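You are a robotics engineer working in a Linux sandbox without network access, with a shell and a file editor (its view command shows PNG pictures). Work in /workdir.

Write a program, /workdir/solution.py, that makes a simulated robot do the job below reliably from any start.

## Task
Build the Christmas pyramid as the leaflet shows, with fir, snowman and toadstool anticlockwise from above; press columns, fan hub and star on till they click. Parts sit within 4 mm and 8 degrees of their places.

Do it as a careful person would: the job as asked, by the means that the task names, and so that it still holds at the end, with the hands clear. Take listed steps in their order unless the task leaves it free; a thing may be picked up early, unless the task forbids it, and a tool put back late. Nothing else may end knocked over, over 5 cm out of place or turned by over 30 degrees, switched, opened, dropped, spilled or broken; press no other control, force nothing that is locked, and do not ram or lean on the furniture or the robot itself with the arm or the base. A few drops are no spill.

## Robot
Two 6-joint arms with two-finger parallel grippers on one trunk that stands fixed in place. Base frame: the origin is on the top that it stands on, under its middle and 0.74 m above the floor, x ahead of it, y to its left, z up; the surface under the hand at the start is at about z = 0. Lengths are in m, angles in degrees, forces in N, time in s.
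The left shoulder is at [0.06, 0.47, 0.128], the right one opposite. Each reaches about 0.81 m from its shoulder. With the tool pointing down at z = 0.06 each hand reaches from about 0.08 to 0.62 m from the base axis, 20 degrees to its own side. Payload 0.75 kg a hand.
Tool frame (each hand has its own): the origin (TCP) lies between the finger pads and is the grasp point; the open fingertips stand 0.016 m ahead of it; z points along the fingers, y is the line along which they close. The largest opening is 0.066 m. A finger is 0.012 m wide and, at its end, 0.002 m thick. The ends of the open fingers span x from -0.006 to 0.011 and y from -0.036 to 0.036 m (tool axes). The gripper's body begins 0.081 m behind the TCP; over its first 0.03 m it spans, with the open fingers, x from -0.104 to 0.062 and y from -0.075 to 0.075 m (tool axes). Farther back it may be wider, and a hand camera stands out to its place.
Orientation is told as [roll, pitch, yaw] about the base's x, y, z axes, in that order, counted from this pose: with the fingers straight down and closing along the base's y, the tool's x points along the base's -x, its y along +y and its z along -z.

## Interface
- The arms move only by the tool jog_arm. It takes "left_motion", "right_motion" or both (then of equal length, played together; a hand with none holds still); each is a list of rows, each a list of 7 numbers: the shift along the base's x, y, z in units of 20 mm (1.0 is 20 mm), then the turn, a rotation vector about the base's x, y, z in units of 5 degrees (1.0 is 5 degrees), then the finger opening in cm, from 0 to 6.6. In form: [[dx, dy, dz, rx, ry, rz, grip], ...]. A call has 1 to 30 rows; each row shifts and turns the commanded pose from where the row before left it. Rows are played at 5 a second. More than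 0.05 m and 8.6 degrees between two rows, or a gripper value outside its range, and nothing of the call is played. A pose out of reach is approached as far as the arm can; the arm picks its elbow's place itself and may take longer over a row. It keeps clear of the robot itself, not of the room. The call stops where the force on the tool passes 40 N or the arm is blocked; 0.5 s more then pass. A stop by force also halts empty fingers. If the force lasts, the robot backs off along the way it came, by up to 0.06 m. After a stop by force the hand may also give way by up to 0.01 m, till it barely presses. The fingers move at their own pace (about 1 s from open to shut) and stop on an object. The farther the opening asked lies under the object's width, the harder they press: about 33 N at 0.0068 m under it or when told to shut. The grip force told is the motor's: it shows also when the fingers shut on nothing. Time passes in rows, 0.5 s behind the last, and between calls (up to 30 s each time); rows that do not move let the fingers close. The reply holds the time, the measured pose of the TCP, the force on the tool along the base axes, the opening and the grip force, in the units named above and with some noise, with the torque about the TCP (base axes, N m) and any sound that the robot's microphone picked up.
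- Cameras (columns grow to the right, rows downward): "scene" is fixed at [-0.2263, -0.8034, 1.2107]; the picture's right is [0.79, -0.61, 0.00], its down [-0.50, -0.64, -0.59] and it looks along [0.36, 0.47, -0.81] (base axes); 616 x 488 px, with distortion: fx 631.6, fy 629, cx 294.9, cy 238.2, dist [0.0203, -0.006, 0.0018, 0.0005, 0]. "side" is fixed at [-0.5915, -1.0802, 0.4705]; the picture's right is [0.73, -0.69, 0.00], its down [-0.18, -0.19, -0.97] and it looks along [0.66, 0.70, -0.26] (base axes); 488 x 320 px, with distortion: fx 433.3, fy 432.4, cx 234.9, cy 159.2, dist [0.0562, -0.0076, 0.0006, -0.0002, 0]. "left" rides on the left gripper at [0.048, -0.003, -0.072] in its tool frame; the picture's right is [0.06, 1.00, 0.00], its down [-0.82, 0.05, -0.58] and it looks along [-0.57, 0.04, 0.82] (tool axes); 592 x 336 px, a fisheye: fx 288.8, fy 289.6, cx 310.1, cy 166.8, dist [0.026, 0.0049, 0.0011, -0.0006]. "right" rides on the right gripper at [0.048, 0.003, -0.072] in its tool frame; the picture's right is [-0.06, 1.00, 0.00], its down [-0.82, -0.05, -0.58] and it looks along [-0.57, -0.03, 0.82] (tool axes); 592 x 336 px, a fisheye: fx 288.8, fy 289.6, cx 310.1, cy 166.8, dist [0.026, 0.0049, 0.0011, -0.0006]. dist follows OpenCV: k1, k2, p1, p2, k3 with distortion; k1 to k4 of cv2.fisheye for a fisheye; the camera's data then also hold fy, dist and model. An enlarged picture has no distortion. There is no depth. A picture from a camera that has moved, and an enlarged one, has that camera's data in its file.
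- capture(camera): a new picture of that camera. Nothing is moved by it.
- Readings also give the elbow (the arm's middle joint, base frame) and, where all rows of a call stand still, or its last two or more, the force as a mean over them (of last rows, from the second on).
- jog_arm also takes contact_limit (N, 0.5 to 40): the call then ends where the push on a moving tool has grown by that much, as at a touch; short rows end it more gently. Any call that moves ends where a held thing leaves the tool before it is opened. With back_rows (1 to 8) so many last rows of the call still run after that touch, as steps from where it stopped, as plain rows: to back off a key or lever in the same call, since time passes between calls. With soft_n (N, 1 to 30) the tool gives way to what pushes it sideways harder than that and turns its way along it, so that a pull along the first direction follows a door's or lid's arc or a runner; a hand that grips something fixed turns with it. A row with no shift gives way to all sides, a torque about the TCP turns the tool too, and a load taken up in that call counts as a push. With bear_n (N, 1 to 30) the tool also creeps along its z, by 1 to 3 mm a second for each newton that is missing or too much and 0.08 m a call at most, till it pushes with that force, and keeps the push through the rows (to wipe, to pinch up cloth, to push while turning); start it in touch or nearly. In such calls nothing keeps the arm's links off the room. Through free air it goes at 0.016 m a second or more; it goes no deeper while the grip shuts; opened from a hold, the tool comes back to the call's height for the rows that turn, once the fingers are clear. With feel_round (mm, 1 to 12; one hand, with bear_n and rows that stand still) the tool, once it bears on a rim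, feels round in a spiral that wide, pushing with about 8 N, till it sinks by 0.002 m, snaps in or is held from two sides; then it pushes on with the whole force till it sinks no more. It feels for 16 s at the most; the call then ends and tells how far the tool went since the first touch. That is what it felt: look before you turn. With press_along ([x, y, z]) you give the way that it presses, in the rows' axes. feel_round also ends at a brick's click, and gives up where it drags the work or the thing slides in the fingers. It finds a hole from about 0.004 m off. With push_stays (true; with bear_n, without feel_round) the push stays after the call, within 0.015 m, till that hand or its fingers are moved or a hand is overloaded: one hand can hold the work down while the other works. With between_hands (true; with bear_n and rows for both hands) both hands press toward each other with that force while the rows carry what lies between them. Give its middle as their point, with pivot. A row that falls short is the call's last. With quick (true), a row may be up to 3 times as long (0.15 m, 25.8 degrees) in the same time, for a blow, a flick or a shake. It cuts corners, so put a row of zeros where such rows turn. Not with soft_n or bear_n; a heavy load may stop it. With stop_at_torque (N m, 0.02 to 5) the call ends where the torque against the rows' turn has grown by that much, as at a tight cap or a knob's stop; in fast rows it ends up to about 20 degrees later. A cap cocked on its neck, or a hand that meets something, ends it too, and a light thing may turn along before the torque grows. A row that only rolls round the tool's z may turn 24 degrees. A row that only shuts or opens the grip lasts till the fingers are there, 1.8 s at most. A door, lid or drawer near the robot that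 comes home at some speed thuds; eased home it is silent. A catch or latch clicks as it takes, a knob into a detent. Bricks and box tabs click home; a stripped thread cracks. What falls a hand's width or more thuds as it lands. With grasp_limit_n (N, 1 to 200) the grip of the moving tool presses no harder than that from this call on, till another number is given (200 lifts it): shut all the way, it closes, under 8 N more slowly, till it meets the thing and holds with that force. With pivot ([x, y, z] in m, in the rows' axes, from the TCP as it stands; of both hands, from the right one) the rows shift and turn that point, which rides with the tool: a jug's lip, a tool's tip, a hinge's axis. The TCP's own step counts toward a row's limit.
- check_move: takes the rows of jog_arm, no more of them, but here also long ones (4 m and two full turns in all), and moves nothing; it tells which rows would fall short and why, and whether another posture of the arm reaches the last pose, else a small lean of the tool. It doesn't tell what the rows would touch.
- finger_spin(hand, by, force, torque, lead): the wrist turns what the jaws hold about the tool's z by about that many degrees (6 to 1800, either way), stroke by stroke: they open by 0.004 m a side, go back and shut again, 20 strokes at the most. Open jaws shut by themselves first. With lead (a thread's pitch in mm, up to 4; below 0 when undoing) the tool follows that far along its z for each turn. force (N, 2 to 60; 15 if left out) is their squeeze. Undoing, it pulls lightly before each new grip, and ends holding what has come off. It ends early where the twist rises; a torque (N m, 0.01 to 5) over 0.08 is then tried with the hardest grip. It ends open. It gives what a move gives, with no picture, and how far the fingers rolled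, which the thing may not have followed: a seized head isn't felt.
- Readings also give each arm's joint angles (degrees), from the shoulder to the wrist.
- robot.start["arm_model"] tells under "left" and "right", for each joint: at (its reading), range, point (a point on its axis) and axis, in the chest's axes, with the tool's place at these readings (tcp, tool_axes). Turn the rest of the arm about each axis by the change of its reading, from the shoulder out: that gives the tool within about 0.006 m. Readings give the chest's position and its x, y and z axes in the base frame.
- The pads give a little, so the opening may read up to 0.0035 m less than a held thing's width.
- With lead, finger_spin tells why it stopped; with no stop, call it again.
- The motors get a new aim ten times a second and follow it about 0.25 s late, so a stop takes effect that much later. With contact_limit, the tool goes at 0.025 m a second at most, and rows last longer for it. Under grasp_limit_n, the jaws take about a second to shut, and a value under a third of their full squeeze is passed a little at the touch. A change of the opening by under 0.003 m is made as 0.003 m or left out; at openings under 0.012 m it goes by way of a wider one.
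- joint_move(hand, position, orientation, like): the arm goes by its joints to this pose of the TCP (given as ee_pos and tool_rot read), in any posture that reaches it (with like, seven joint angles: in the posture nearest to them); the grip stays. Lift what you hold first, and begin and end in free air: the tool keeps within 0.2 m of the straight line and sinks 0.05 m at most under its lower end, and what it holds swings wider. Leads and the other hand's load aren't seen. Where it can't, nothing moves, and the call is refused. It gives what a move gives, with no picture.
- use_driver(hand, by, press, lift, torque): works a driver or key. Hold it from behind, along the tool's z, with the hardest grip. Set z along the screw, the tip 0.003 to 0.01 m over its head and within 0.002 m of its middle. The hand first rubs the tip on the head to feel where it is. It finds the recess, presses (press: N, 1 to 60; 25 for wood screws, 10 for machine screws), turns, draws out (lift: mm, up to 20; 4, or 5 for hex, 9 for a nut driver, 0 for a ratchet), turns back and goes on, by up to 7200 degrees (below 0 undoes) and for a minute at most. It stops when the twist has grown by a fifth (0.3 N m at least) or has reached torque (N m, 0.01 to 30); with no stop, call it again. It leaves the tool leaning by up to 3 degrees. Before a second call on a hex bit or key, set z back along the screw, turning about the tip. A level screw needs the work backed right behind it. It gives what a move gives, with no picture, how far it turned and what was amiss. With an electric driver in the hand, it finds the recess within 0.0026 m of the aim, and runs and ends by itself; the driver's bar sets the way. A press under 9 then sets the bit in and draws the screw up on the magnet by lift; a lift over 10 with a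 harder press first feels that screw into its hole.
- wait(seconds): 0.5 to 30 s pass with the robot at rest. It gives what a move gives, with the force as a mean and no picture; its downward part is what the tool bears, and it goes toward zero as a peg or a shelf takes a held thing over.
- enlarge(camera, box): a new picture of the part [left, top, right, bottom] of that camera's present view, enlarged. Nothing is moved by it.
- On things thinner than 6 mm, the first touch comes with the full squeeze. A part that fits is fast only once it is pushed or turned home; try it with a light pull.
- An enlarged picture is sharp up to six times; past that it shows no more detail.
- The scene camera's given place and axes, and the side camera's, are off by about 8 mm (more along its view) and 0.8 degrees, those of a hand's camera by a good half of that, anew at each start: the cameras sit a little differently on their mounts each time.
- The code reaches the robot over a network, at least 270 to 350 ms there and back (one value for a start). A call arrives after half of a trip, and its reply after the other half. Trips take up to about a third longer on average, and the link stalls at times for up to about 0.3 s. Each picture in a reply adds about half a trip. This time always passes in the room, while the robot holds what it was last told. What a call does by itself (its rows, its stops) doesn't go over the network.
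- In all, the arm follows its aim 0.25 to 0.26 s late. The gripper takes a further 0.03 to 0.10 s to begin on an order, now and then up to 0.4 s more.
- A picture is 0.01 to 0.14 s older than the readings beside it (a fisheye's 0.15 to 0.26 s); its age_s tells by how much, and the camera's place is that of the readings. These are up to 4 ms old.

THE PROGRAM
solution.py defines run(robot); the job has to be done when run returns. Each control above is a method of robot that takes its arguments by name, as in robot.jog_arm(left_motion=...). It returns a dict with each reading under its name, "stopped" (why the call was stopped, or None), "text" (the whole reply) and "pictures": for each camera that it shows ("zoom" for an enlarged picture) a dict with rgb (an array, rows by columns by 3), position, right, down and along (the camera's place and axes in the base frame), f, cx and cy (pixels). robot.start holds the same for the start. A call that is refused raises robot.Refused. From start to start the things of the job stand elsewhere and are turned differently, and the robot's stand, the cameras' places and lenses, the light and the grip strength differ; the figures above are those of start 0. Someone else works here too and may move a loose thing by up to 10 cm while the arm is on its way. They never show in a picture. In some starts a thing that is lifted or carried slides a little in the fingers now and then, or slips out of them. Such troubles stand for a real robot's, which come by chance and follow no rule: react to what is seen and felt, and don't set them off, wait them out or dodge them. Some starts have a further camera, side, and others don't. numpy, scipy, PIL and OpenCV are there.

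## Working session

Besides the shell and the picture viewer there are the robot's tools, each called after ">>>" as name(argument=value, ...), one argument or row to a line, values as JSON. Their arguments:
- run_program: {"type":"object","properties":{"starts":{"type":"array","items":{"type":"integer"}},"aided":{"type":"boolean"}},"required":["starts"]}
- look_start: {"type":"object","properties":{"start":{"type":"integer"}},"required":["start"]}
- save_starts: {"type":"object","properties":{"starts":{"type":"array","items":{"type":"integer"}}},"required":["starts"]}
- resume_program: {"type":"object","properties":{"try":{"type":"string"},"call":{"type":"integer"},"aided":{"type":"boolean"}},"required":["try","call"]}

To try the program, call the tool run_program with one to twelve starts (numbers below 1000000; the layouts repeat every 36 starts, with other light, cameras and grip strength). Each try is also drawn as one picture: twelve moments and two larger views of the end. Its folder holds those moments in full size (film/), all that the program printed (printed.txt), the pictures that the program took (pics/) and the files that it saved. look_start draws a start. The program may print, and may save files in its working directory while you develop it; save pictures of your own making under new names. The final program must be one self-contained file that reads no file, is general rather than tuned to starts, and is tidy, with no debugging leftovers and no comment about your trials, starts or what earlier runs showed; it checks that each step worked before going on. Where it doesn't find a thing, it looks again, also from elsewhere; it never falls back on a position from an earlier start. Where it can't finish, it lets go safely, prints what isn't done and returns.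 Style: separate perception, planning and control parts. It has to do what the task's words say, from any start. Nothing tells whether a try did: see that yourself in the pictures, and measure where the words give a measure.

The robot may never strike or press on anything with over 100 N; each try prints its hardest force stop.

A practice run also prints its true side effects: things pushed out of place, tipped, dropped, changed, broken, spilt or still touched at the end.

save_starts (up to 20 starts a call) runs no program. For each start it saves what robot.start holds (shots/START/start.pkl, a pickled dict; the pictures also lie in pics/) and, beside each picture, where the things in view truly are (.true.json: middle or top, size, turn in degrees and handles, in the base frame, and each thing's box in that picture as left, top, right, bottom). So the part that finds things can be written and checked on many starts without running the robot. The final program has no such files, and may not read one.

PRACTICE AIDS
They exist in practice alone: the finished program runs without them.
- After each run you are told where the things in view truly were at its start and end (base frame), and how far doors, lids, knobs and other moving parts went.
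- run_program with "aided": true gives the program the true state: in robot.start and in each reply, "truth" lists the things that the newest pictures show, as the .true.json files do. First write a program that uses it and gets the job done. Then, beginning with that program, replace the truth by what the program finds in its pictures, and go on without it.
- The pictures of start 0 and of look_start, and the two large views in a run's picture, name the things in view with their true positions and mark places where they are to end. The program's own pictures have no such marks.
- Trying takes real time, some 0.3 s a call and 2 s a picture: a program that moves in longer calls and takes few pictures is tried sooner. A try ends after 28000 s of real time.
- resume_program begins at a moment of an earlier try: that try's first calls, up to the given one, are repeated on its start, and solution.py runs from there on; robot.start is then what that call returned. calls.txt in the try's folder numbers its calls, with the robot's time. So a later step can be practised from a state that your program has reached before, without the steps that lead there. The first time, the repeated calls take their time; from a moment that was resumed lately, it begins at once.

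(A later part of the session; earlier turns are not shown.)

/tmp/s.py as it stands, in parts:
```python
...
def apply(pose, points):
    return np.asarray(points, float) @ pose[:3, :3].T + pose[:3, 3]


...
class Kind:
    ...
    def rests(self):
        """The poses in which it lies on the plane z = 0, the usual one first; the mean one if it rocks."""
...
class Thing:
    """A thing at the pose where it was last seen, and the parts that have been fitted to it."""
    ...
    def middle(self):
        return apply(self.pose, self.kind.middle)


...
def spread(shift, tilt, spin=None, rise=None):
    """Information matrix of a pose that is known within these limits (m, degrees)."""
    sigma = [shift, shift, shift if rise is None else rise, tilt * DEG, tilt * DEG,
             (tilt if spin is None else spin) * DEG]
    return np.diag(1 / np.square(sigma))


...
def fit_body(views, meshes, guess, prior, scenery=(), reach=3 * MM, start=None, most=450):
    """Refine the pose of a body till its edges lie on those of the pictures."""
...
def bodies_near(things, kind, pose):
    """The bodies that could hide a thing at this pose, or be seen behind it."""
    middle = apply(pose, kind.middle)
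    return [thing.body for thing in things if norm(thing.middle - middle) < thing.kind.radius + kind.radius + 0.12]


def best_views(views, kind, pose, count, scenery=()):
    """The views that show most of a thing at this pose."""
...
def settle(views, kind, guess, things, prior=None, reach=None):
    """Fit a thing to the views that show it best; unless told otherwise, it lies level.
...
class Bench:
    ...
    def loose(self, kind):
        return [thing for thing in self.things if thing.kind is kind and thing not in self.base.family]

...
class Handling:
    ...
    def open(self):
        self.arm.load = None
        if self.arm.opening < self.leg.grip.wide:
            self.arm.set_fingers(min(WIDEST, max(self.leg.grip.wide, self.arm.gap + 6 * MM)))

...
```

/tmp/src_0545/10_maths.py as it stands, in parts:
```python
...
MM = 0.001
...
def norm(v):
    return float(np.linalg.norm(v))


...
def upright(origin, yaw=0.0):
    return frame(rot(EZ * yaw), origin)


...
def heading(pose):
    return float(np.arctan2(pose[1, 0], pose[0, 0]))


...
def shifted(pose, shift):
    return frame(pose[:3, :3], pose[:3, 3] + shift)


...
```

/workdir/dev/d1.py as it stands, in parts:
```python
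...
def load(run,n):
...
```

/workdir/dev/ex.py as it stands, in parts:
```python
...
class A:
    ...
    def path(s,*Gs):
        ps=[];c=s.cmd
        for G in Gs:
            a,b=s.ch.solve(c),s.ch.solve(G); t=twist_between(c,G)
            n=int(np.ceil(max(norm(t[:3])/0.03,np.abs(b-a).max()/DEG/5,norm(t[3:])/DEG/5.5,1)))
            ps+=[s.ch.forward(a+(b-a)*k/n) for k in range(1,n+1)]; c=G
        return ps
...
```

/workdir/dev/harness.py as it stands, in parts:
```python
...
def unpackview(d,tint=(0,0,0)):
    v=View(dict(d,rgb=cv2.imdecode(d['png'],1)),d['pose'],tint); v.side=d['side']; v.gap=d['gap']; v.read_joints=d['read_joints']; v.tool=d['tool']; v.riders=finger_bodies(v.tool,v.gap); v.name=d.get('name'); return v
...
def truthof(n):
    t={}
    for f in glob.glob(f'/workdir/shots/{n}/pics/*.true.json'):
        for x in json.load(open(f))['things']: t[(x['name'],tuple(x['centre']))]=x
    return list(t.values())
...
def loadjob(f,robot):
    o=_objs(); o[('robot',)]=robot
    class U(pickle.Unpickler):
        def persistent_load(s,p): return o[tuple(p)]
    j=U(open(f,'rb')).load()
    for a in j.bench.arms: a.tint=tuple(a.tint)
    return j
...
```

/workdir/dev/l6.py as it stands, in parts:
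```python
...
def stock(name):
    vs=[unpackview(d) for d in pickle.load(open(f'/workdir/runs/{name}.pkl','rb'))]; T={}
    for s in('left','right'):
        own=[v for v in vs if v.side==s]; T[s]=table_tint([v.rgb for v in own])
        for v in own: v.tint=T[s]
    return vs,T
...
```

View /tmp/a.png

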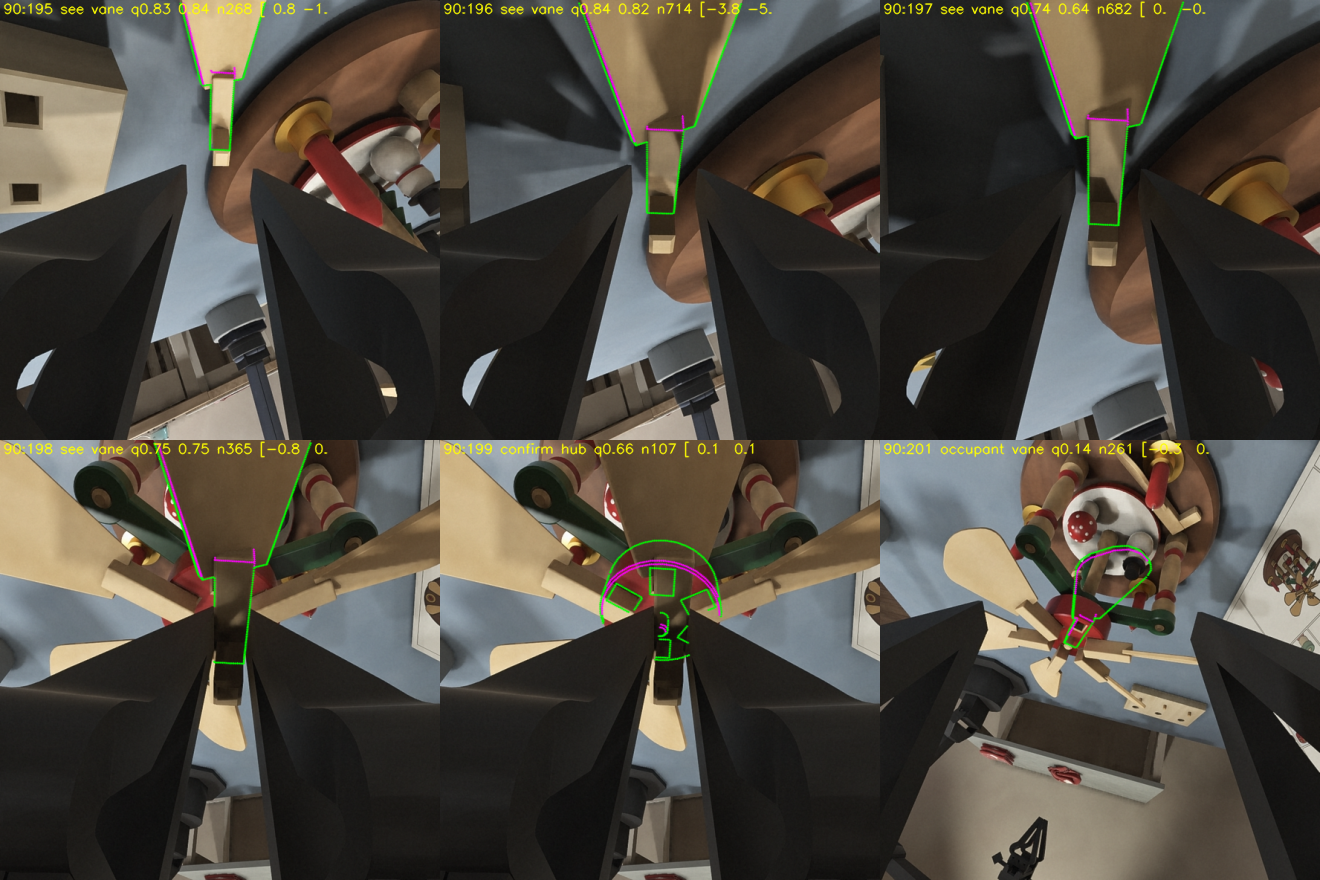

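```bash
cd /workdir/dev; grep -n '!!\|==' ../runs/035_start90/trace.txt | cut -c1-140| head -18; cat l6.py | head -30; cat > q15.py <<'E'
from l6 import *
np.set_printoptions(precision=3,suppress=True)
for i,r in enumerate(VANE.rests):
    v=apply(r,VANE.verts); print(i,'bbox z',(v[:,2].max()*500).round(1),end='; ')
print()
for n in range(20):
    print(n,[ (round(x['centre'][2]*1e3)) for x in truthof(n) if 'vane' in x['name']])
print([x for x in truthof(18) if 'vane' in x['name']])
E
timeout 100 python3 q15.py
```

```text
3:  190 == turntable r tilt30v pt[0.0, 0.0, 80.0] c0.3 e67  at [ 272.3 -170.8    0.1]
25:  259 == snowman r tilt50v pt[0.0, 0.0, 48.0] c1.6 e61  at [  67.1 -155.2    0. ]
46:  310 == toadstool r tilt20v pt[0.0, 0.0, 27.0] c0.3 e121 stop at [ 337.3 -468.3    0. ]
56:  353 == toadstool l tilt20v pt[0.0, 0.0, 27.0] c0.2 e98  at [221.1 -99.6   0. ]
75:  400 == fir r tilt20v pt[0.0, 0.0, 27.0] c0.1 e71  at [ 296.8 -287.6    0. ]
84:  430 !! the fir is not between the fingers | None
105:  509 == fir r tilt60v pt[0.0, 0.0, 27.0] c4.1 e73  at [ 322.4 -259.8   16.2]
182:  676 !! the fir sits badly in the fingers | None
202:  758 == set aside fir r tilt60v pt[0.0, 0.0, 27.0] c0.7 e109
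206:  774 == fir r tilt30v pt[0.0, 0.0, 27.0] c0.8 e68  at [ 322.1 -447.4    0. ]
227:  835 == vane l tilt41^ pt[15.0, 0.0, 6.0] c4.2 e151 stop at [215.2 329.3  16.2]
237:  879 == vane l tilt20v pt[10.0, 0.0, 8.0] c2.5 e113 stop at [404.3 166.1  17.4]
243:  893 !! the vane is not between the fingers | None
255:  967 == vane r tilt19v pt[15.0, 0.0, 6.0] c4.3 e117 stop at [205.6  84.6  17.2]
266: 1008 == star l tilt110^ pt[0.0, 0.0, 7.0] c9.0 e122 stop at [124.5 202.6  11.1]
277: 1045 == column r tilt40v pt[0.0, 0.0, 98.0] c0.7 e64  at [ 454.9 -357.    17.4]
309: 1123 == column r tilt40v pt[0.0, 0.0, 98.0] c0.8 e65  at [ 508.9 -362.4   17.7]
330: 1170 == column r tilt20v pt[0.0, 0.0, 98.0] c0.2 e69  at [ 564.3 -367.1   18.3]
from harness import *
np.set_printoptions(precision=2,suppress=True,sign=' ',linewidth=170)
def stock(name):
    vs=[unpackview(d) for d in pickle.load(open(f'/workdir/runs/{name}.pkl','rb'))]; T={}
    for s in('left','right'):
        own=[v for v in vs if v.side==s]; T[s]=table_tint([v.rgb for v in own])
        for v in own: v.tint=T[s]
    return vs,T
PAL=np.array([(200,160,130),(80,170,230),(180,230,240),(40,70,140),(0,215,255),(150,150,150),(255,255,255),(0,0,220),(0,140,0),(0,0,0),(60,0,60)],np.uint8)
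def labels(v): return PAL[np.stack([v.likeness(p) for p in range(11)]).argmax(0)]
if __name__=='__main__':
    for f in sorted(glob.glob('/workdir/runs/02[89]_start*/stock1.pkl')):
        vs,T=stock(f[14:-4]); print(f[14:-11],*[f"{s} {T[s]} sat{np.mean([(v.rgb.max(2)>=252).mean() for v in vs if v.side==s]):.2f}" for s in T])
    vs,T=stock('029_start18/stock1'); ids=[1,2,5]
    sheet([np.ascontiguousarray(vs[i].rgb[...,::-1]) for i in ids]+[labels(vs[i]) for i in ids],cols=3,size=440)
    for i,pts in {2:[(205,175),(190,130),(130,75),(300,200),(60,300),(340,380)],5:[(230,145),(300,270),(520,165),(300,60)],1:[(200,215),(235,340),(130,330),(300,100)]}.items(): print(i,[vs[i].rgb[y,x].tolist() for x,y in pts])
0 bbox z 14.5; 1 bbox z 13.3; 2 bbox z 14.6; 3 bbox z 19.0; 4 bbox z 20.4; 5 bbox z 21.8; 6 bbox z 47.2; 7 bbox z 20.0; 8 bbox z 14.4; 9 bbox z 16.3; 
0 [8, 30, 8, 8, 8, 8]
1 [8, 8, 8, 8, 8, 8]
2 [8, 8, 30, 8, 8, 8]
3 [30, 8, 8, 8, 25, 8]
4 [8, 30, 8, 8, 8, 8]
5 [8, 8, 8, 8, 8, 15]
6 [8, 8, 8, 8, 30, 8]
7 [8, 8, 8, 8, 8, 30]
8 [8, 8, 8, 8, 8, 8]
9 [8, 8, 8, 30, 8, 8]
10 [8, 8, 8, 8, 8, 8]
11 [8, 8, 14, 8, 8, 8]
12 [30, 8, 30, 8, 8, 8]
13 [8, 8, 8, 8, 8, 8]
14 [8, 8, 8, 8, 30, 8]
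15 [8, 8, 8, 8, 8, 8]
16 [8, 8, 13, 8, 8, 8]
17 [8, 8, 30, 8, 8, 8]
18 [8, 12, 30, 8, 8, 8]
19 [8, 8, 8, 13, 8, 8]
[{'name': 'fan vane', 'centre': [0.22, 0.373, 0.008], 'size': [0.095, 0.04, 0.036], 'yaw': 84.0, 'tilt': 40, 'foot_top_z': [-0.028, 0.043], 'box': [515, -51, 590, 17]}, {'name': 'fan vane', 'centre': [0.447, 0.181, 0.012], 'size': [0.095, 0.04, 0.036], 'yaw': 14.0, 'tilt': 151, 'foot_top_z': [-0.019, 0.042], 'box': [357, 105, 393, 174]}, {'name': 'fan vane', 'centre': [0.357, 0.331, 0.03], 'size': [0.095, 0.04, 0.036], 'yaw': 172.0, 'tilt': 2, 'foot_top_z': [0.011, 0.049], 'box': [490, 46, 546, 138]}, {'name': 'fan vane', 'centre': [0.539, 0.473, 0.008], 'size': [0.095, 0.04, 0.036], 'yaw': 9.0, 'tilt': 40, 'foot_top_z': [-0.028, 0.043]}, {'name': 'fan vane', 'centre': [0.208, 0.045, 0.008], 'size': [0.095, 0.04, 0.036], 'yaw': -92.0, 'tilt': 40, 'foot_top_z': [-0.028, 0.043], 'box': [205, -113, 315, -60]}, {'name': 'fan vane', 'centre': [0.383, 0.477, 0.008], 'size': [0.095, 0.04, 0.036], 'yaw': -10.0, 'tilt': 40, 'foot_top_z': [-0.028, 0.043], 'box': [549, 80, 602, 150]}]
```

```bash
cd /workdir/dev; cat > q15.py <<'E'
from l6 import *
for n in range(20):
    o=[(x['centre'],x.get('tilt'),x['yaw']) for x in truthof(n) if 'vane' in x['name'] and abs(x.get('tilt',0)-40)>3 and x.get('tilt',0)>4]
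    if o: print(n,o)
    o=[(x['name'],x.get('tilt')) for x in truthof(n) if 'vane' not in x['name'] and x.get('tilt',0)>4]
    if o: print(n,o)
E
timeout 100 python3 q15.py; sed -n 237,244p ../runs/035_start90/trace.txt | cut -c1-150; grep -h -B3 -A1 "vane is not between" ../runs/035_start88/trace.txt | cut -c1-140; grep -n '!!\|==' ../runs/035_start88/trace.txt | cut -c1-140| head -18
```

```text
3 [([0.452, 0.224, 0.025], 32, 29.0)]
5 [([0.467, 0.235, 0.015], 25, 108.0)]
11 [([0.482, 0.206, 0.014], 15, 91.0)]
16 [([0.365, 0.257, 0.013], 86, -93.0)]
18 [([0.447, 0.181, 0.012], 151, 14.0)]
19 [([0.49, 0.302, 0.013], 86, 75.0)]
  879 == vane l tilt20v pt[10.0, 0.0, 8.0] c2.5 e113 stop at [404.3 166.1  17.4]
  886 see vane q0.62 0.62 n291 [ 2.1  0.  -2.5  2.7 -0.5 -1.4] [80]
  891 land [ 0.4 -0.1  1.6] j[-0.1 -0.2 -0.   0.4 -0.  -0.3]
  891 see vane q0.53 0.47 n669 [ 2.3 -0.3 -1.  -1.5  0.1  0.3] [81]
  891 pad miss [-1.6  0.8  2.8]
  893 gap 0.0 of 9.8 force 26.7
  893 !! the vane is not between the fingers | None
  893 checkpoint 340 real 1110 cpu 54
  612 see vane q0.85 0.79 n870 [ 0.2 -0.1 -0.9  0.  -0.2  0.1] [46]
  612 pad miss [0.9 1.6 1.4]
  615 gap 8.9 of 32.1 force 33.0
  615 !! the vane is not between the fingers | None
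  615 checkpoint 228 real 753 cpu 49
--
  718 see vane q0.77 0.75 n872 [ 0.2 -0.2 -0.9 -0.5 -0.3  0.2] [53]
  718 pad miss [0.1 0.2 1.4]
  720 gap 7.2 of 32.1 force 32.7
  720 !! the vane is not between the fingers | None
  720 checkpoint 273 real 881 cpu 58
3:  189 == turntable r tilt20v pt[0.0, 0.0, 80.0] c0.2 e65  at [ 284.2 -201.4    0.3]
29:  279 == toadstool r tilt60v pt[0.0, 0.0, 27.0] c8.2 e79  at [ 235.9 -482.7    0. ]
40:  309 !! the toadstool sits badly in the fingers | None
60:  404 == set aside toadstool r tilt60v pt[0.0, 0.0, 27.0] c0.9 e96
64:  418 == toadstool l tilt60v pt[0.0, 0.0, 27.0] c7.3 e72  at [ 299.9 -239.     0. ]
85:  474 == snowman r tilt30v pt[0.0, 0.0, 48.0] c0.6 e76  at [  74.8 -185.2    0. ]
107:  543 == fir r tilt20v pt[0.0, 0.0, 27.0] c0.2 e81  at [ 233.7 -305.9    0. ]
128:  599 == vane l tilt35v pt[42.0, 0.0, 6.0] c3.7 e138 stop at [152.  304.6  16.9]
134:  615 !! the vane is not between the fingers | None
146:  686 == vane l tilt35^ pt[42.0, 0.0, 6.0] c4.1 e134 stop at [169.5 327.4  16.3]
154:  720 !! the vane is not between the fingers | None
166:  799 == star l tilt100v pt[0.0, 0.0, 7.0] c7.4 e123 stop at [479.2 207.4  13.6]
177:  842 == column r tilt30v pt[0.0, 0.0, 98.0] c0.5 e58  at [ 462.5 -324.2   18.8]
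204:  913 == column r tilt30v pt[0.0, 0.0, 98.0] c0.2 e69  at [ 358.9 -357.5   17.7]
229:  974 == column r tilt20v pt[0.0, 0.0, 98.0] c0.2 e86  at [ 410.7 -340.8   18.3]
254: 1035 == taper r tilt20v pt[0.0, 0.0, 48.0] c0.3 e119 stop at [ 374.8 -409.4    5.3]
265: 1067 !! the taper is not between the fingers | None
281: 1255 == taper r tilt20v pt[0.0, 0.0, 48.0] c0.3 e86 stop at [ 475.7 -376.5    9.7]
```

```bash
cd /workdir/dev; cat > d9.py <<'E'
from l6 import *
from multiprocessing import Pool
def laid(part,rest):
    k=part.kind; spot=np.array([45,0,6])*MM
    pose=upright((0,0,0),heading(part.pose)-heading(rest))@rest
    return shifted(pose,(apply(part.pose,spot)-apply(pose,spot))*[1,1,0])
def one(name):
    vs,T=stock(name+'/stock1'); n=int(name.split('start')[1])%36
    cps=sorted(glob.glob(f'/workdir/runs/{name}/cp*.pkl'),key=lambda f:int(f.split('/cp')[1][:-4]))
    class RB: pass
    B=loadjob(cps[0],RB()).bench; out=[]
    for v in B.loose(VANE):
        tr=min([x for x in truthof(n) if 'vane' in x['name']],key=lambda x:norm(v.middle[:2]-x['centre'][:2]))
        oth=[t for t in B.things if t is not v]; t=time.process_time()
        fits=[settle(vs,VANE,g,oth,spread(5*MM,3,5,.5*MM),5*MM) for g in [v.pose]+[laid(v,VANE.rests[i]) for i in(0,3,9)]]
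        out.append(f"{name} t{tr.get('tilt',0):3d} up{v.pose[2,2]:5.2f} q{v.quality:.2f} | "+' '.join(f'{f.quality:.2f}' for f in fits))
    return out
if __name__=='__main__':
    names=sorted(set(f.split('/')[3] for f in glob.glob('/workdir/runs/03[245]_start*/stock1.pkl')))
    for r in Pool(2).map(one,names,1):
        for l in r:
            q=[float(x) for x in l.split('|')[1].split()]
            if ' t 40' not in l or max(q[2:])>max(q[:2])-.1: print(l)
E
timeout 250 python3 d9.py; grep -n "def heading" -A6 ../src/10_maths.py
```

```text
66:def heading(pose):
67-    return float(np.arctan2(pose[1, 0], pose[0, 0]))
68-
69-
70-def inverse(pose):
71-    return frame(pose[:3, :3].T, -pose[:3, :3].T @ pose[:3, 3])
72-multiprocessing.pool.RemoteTraceback: 
"""
Traceback (most recent call last):
  File "/workdir/dev/d9.py", line 11, in one
    B=loadjob(cps[0],RB()).bench; out=[]
              ~~~^^^
IndexError: list index out of range
"""

The above exception was the direct cause of the following exception:

Traceback (most recent call last):
  File "/workdir/dev/d9.py", line 20, in <module>
    for r in Pool(2).map(one,names,1):
             ~~~~~~~~~~~^^^^^^^^^^^^^
IndexError: list index out of range
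```

```bash
cd /workdir/dev; sed -i "s#runs/03\[245\]_start\*/stock1.pkl#runs/03[245]_start*/cp*.pkl#; s#^    vs,T=stock(name#    if not os.path.exists(f'/workdir/runs/{name}/stock1.pkl'): return []\n    vs,T=stock(name#" d9.py; timeout 250 python3 d9.py
```

```text
032_start44 t 40 up 0.78 q0.73 | 0.73 0.73 0.26 0.64
032_start45 t  2 up 1.00 q0.85 | 0.85 0.33 0.66 0.16
032_start46 t 40 up 0.75 q0.71 | 0.78 0.80 0.60 0.73
032_start46 t 40 up 0.78 q0.73 | 0.71 0.73 0.31 0.73
032_start47 t 15 up 0.97 q0.88 | 0.88 0.48 0.52 0.44
032_start48 t  2 up 1.00 q0.77 | 0.74 0.51 0.40 0.53
032_start48 t  2 up 1.00 q0.76 | 0.78 0.49 0.28 0.41
032_start48 t 40 up 0.77 q0.91 | 0.92 0.93 0.43 0.84
032_start48 t 40 up 0.77 q0.79 | 0.81 0.81 0.30 0.72
032_start50 t  2 up 1.00 q0.86 | 0.84 0.28 0.11 0.07
032_start53 t  2 up 1.00 q0.86 | 0.87 0.55 0.15 0.04
032_start53 t 40 up 0.77 q0.89 | 0.71 0.71 0.46 0.66
032_start53 t 40 up 0.77 q0.53 | 0.46 0.57 0.31 0.63
035_start117 t  2 up 1.00 q0.82 | 0.72 0.27 0.52 0.15
035_start117 t 40 up 0.77 q0.77 | 0.80 0.80 0.32 0.71
035_start119 t 40 up 0.78 q0.83 | 0.71 0.71 0.24 0.69
035_start119 t 40 up 0.77 q0.73 | 0.73 0.73 0.60 0.69
035_start119 t 15 up 0.97 q0.88 | 0.88 0.45 0.45 0.45
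035_start127 t 40 up 0.77 q0.83 | 0.87 0.87 0.56 0.83
035_start127 t 39 up 0.77 q0.82 | 0.84 0.84 0.53 0.76
035_start127 t 40 up 0.77 q0.79 | 0.75 0.76 0.36 0.71
035_start127 t 40 up 0.77 q0.73 | 0.78 0.78 0.26 0.74
035_start127 t 86 up 0.77 q0.57 | 0.60 0.60 0.91 0.54
035_start80 t 40 up 0.77 q0.91 | 0.77 0.78 0.70 0.82
035_start80 t 40 up 0.77 q0.80 | 0.85 0.86 0.28 0.80
035_start80 t 40 up 0.77 q0.78 | 0.71 0.71 0.41 0.64
035_start80 t 40 up 0.77 q0.78 | 0.82 0.83 0.28 0.76
035_start84 t  2 up 1.00 q0.75 | 0.73 0.39 0.51 0.35
035_start84 t  2 up 1.00 q0.70 | 0.70 0.38 0.38 0.12
035_start84 t 40 up 0.77 q0.81 | 0.83 0.83 0.34 0.76
035_start88 t 40 up 0.77 q0.73 | 0.77 0.77 0.43 0.71
035_start88 t 86 up 0.06 q0.74 | 0.72 0.50 0.70 0.42
035_start90 t  2 up 1.00 q0.84 | 0.87 0.46 0.17 0.46
035_start90 t151 up 0.77 q0.76 | 0.70 0.71 0.53 0.83
035_start90 t 40 up 0.77 q0.74 | 0.74 0.74 0.48 0.65
```

```bash
cd /workdir/dev; cat > d10.py <<'E'
from d9 import *
def tab_proof(views,pose,others):
    scenery=bodies_near(others,VANE,pose); s=n=0
    for view in best_views(views,VANE,pose,4,scenery):
        fit=fit_body([view],VANE.meshes,pose,spread(2*MM,2,2,.5*MM),scenery,most=200)
        if fit.count:
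            tab=fit_body([view],VANE.meshes[1:2],fit.pose,spread(.3*MM,.3),scenery+[(VANE.meshes[::2],fit.pose)],MM,most=60)
            s+=tab.quality*tab.count; n+=tab.count
    return (s+.5*10)/(n+10),n
def one(name):
    if not os.path.exists(f'/workdir/runs/{name}/stock1.pkl'): return []
    vs,T=stock(name+'/stock1'); n=int(name.split('start')[1])%36
    cps=sorted(glob.glob(f'/workdir/runs/{name}/cp*.pkl'),key=lambda f:int(f.split('/cp')[1][:-4]))
    class RB: pass
    B=loadjob(cps[0],RB()).bench; out=[]
    for v in B.loose(VANE):
        tr=min([x for x in truthof(n) if 'vane' in x['name']],key=lambda x:norm(v.middle[:2]-x['centre'][:2]))
        if tr.get('tilt',0)<30: continue
        oth=[t for t in B.things if t is not v]; t=time.process_time()
        fits=[settle(vs,VANE,g,oth,spread(5*MM,3,5,.5*MM),5*MM) for g in [laid(v,VANE.rests[i]) for i in(0,9)]]
        tp=[tab_proof(vs,f.pose,oth) for f in fits]
        out.append((fits[1].quality-fits[0].quality+.5*(tp[1][0]-tp[0][0]),f"{name} t{tr.get('tilt',0):3d} "+' '.join(f'{f.quality:.2f}' for f in fits)+' tab '+' '.join(f'{a:.2f}/{b}' for a,b in tp)))
    return out
def close(f):
    p,k,pose,text=pickle.load(open(f,'rb'))
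    if not text.startswith('see vane') or abs(pose[2,2]-.77)>.12 or pose[2,3]>.021: return []
    v=unpackview(p); part=Thing(VANE,pose)
    if norm(v.eye-pose[:3,3])<.115: return []
    fits=[fit_body([v],VANE.meshes,g,spread(4*MM,3,6,1.2*MM),[],5*MM) for g in (pose,laid(part,VANE.rests[9]))]
    if not fits[1].count: return []
    tp=[tab_proof([v],f.pose,[]) for f in fits]
    return [(fits[1].quality-fits[0].quality+.5*(tp[1][0]-tp[0][0]),f[14:]+' '+' '.join(f'{f.quality:.2f}' for f in fits)+' tab '+' '.join(f'{a:.2f}/{b}' for a,b in tp))]
if __name__=='__main__':
    names=sorted(set(f.split('/')[3] for f in glob.glob('/workdir/runs/03[245]_start*/cp*.pkl')))
    r=sorted(sum(Pool(2).map(one,names,1),[]),reverse=True); print(len(r))
    for a,l in r[:9]: print(f'{a:.2f}',l)
    fs=[]
    for name in names:
        for l in open(f'/workdir/runs/{name}/trace.txt'):
            if 'see vane' in l: fs.append(f"/workdir/runs/{name}/v{int(l.rsplit('[',1)[1].strip(']\n')):03d}.pkl")
    r=sorted(sum(Pool(2).map(close,fs,4),[]),reverse=True); print(len(r))
    for a,l in r[:14]: print(f'{a:.2f}',l)
E
timeout 280 python3 d10.py
```

```text
85
0.31 035_start90 t151 0.71 0.83 tab 0.38/20 0.75/78
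0.04 035_start80 t 40 0.78 0.82 tab 0.45/29 0.45/72
-0.02 035_start127 t 40 0.87 0.83 tab 0.53/28 0.56/66
-0.11 032_start53 t 40 0.57 0.63 tab 0.58/63 0.21/70
-0.12 032_start53 t 40 0.88 0.77 tab 0.59/55 0.57/77
-0.12 035_start88 t 86 0.50 0.42 tab 0.36/66 0.28/76
-0.18 035_start127 t 86 0.60 0.54 tab 0.41/30 0.18/96
-0.20 035_start117 t 40 0.80 0.71 tab 0.43/61 0.20/89
-0.21 035_start90 t 40 0.74 0.65 tab 0.73/35 0.49/98
94
0.42 035_start90/v080.pkl 0.65 0.77 tab 0.26/28 0.86/64
0.24 032_start46/v124.pkl 0.27 0.29 tab 0.14/27 0.60/48
0.03 035_start84/v102.pkl 0.76 0.71 tab 0.55/43 0.70/81
-0.06 032_start45/v123.pkl 0.70 0.62 tab 0.50/0 0.54/65
-0.07 032_start46/v156.pkl 0.75 0.65 tab 0.40/30 0.46/80
-0.08 032_start49/v035.pkl 0.70 0.59 tab 0.56/38 0.62/80
-0.09 032_start46/v029.pkl 0.65 0.53 tab 0.54/28 0.59/81
-0.11 035_start117/v124.pkl 0.66 0.46 tab 0.51/45 0.70/70
-0.12 035_start87/v145.pkl 0.70 0.57 tab 0.63/29 0.63/80
-0.15 032_start50/v136.pkl 0.79 0.64 tab 0.72/43 0.71/81
-0.16 035_start87/v165.pkl 0.86 0.72 tab 0.75/27 0.69/60
-0.18 035_start80/v128.pkl 0.75 0.66 tab 0.50/0 0.32/68
-0.19 035_start117/v118.pkl 0.79 0.57 tab 0.74/43 0.80/81
-0.19 032_start49/v152.pkl 0.89 0.78 tab 0.50/0 0.33/73
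```

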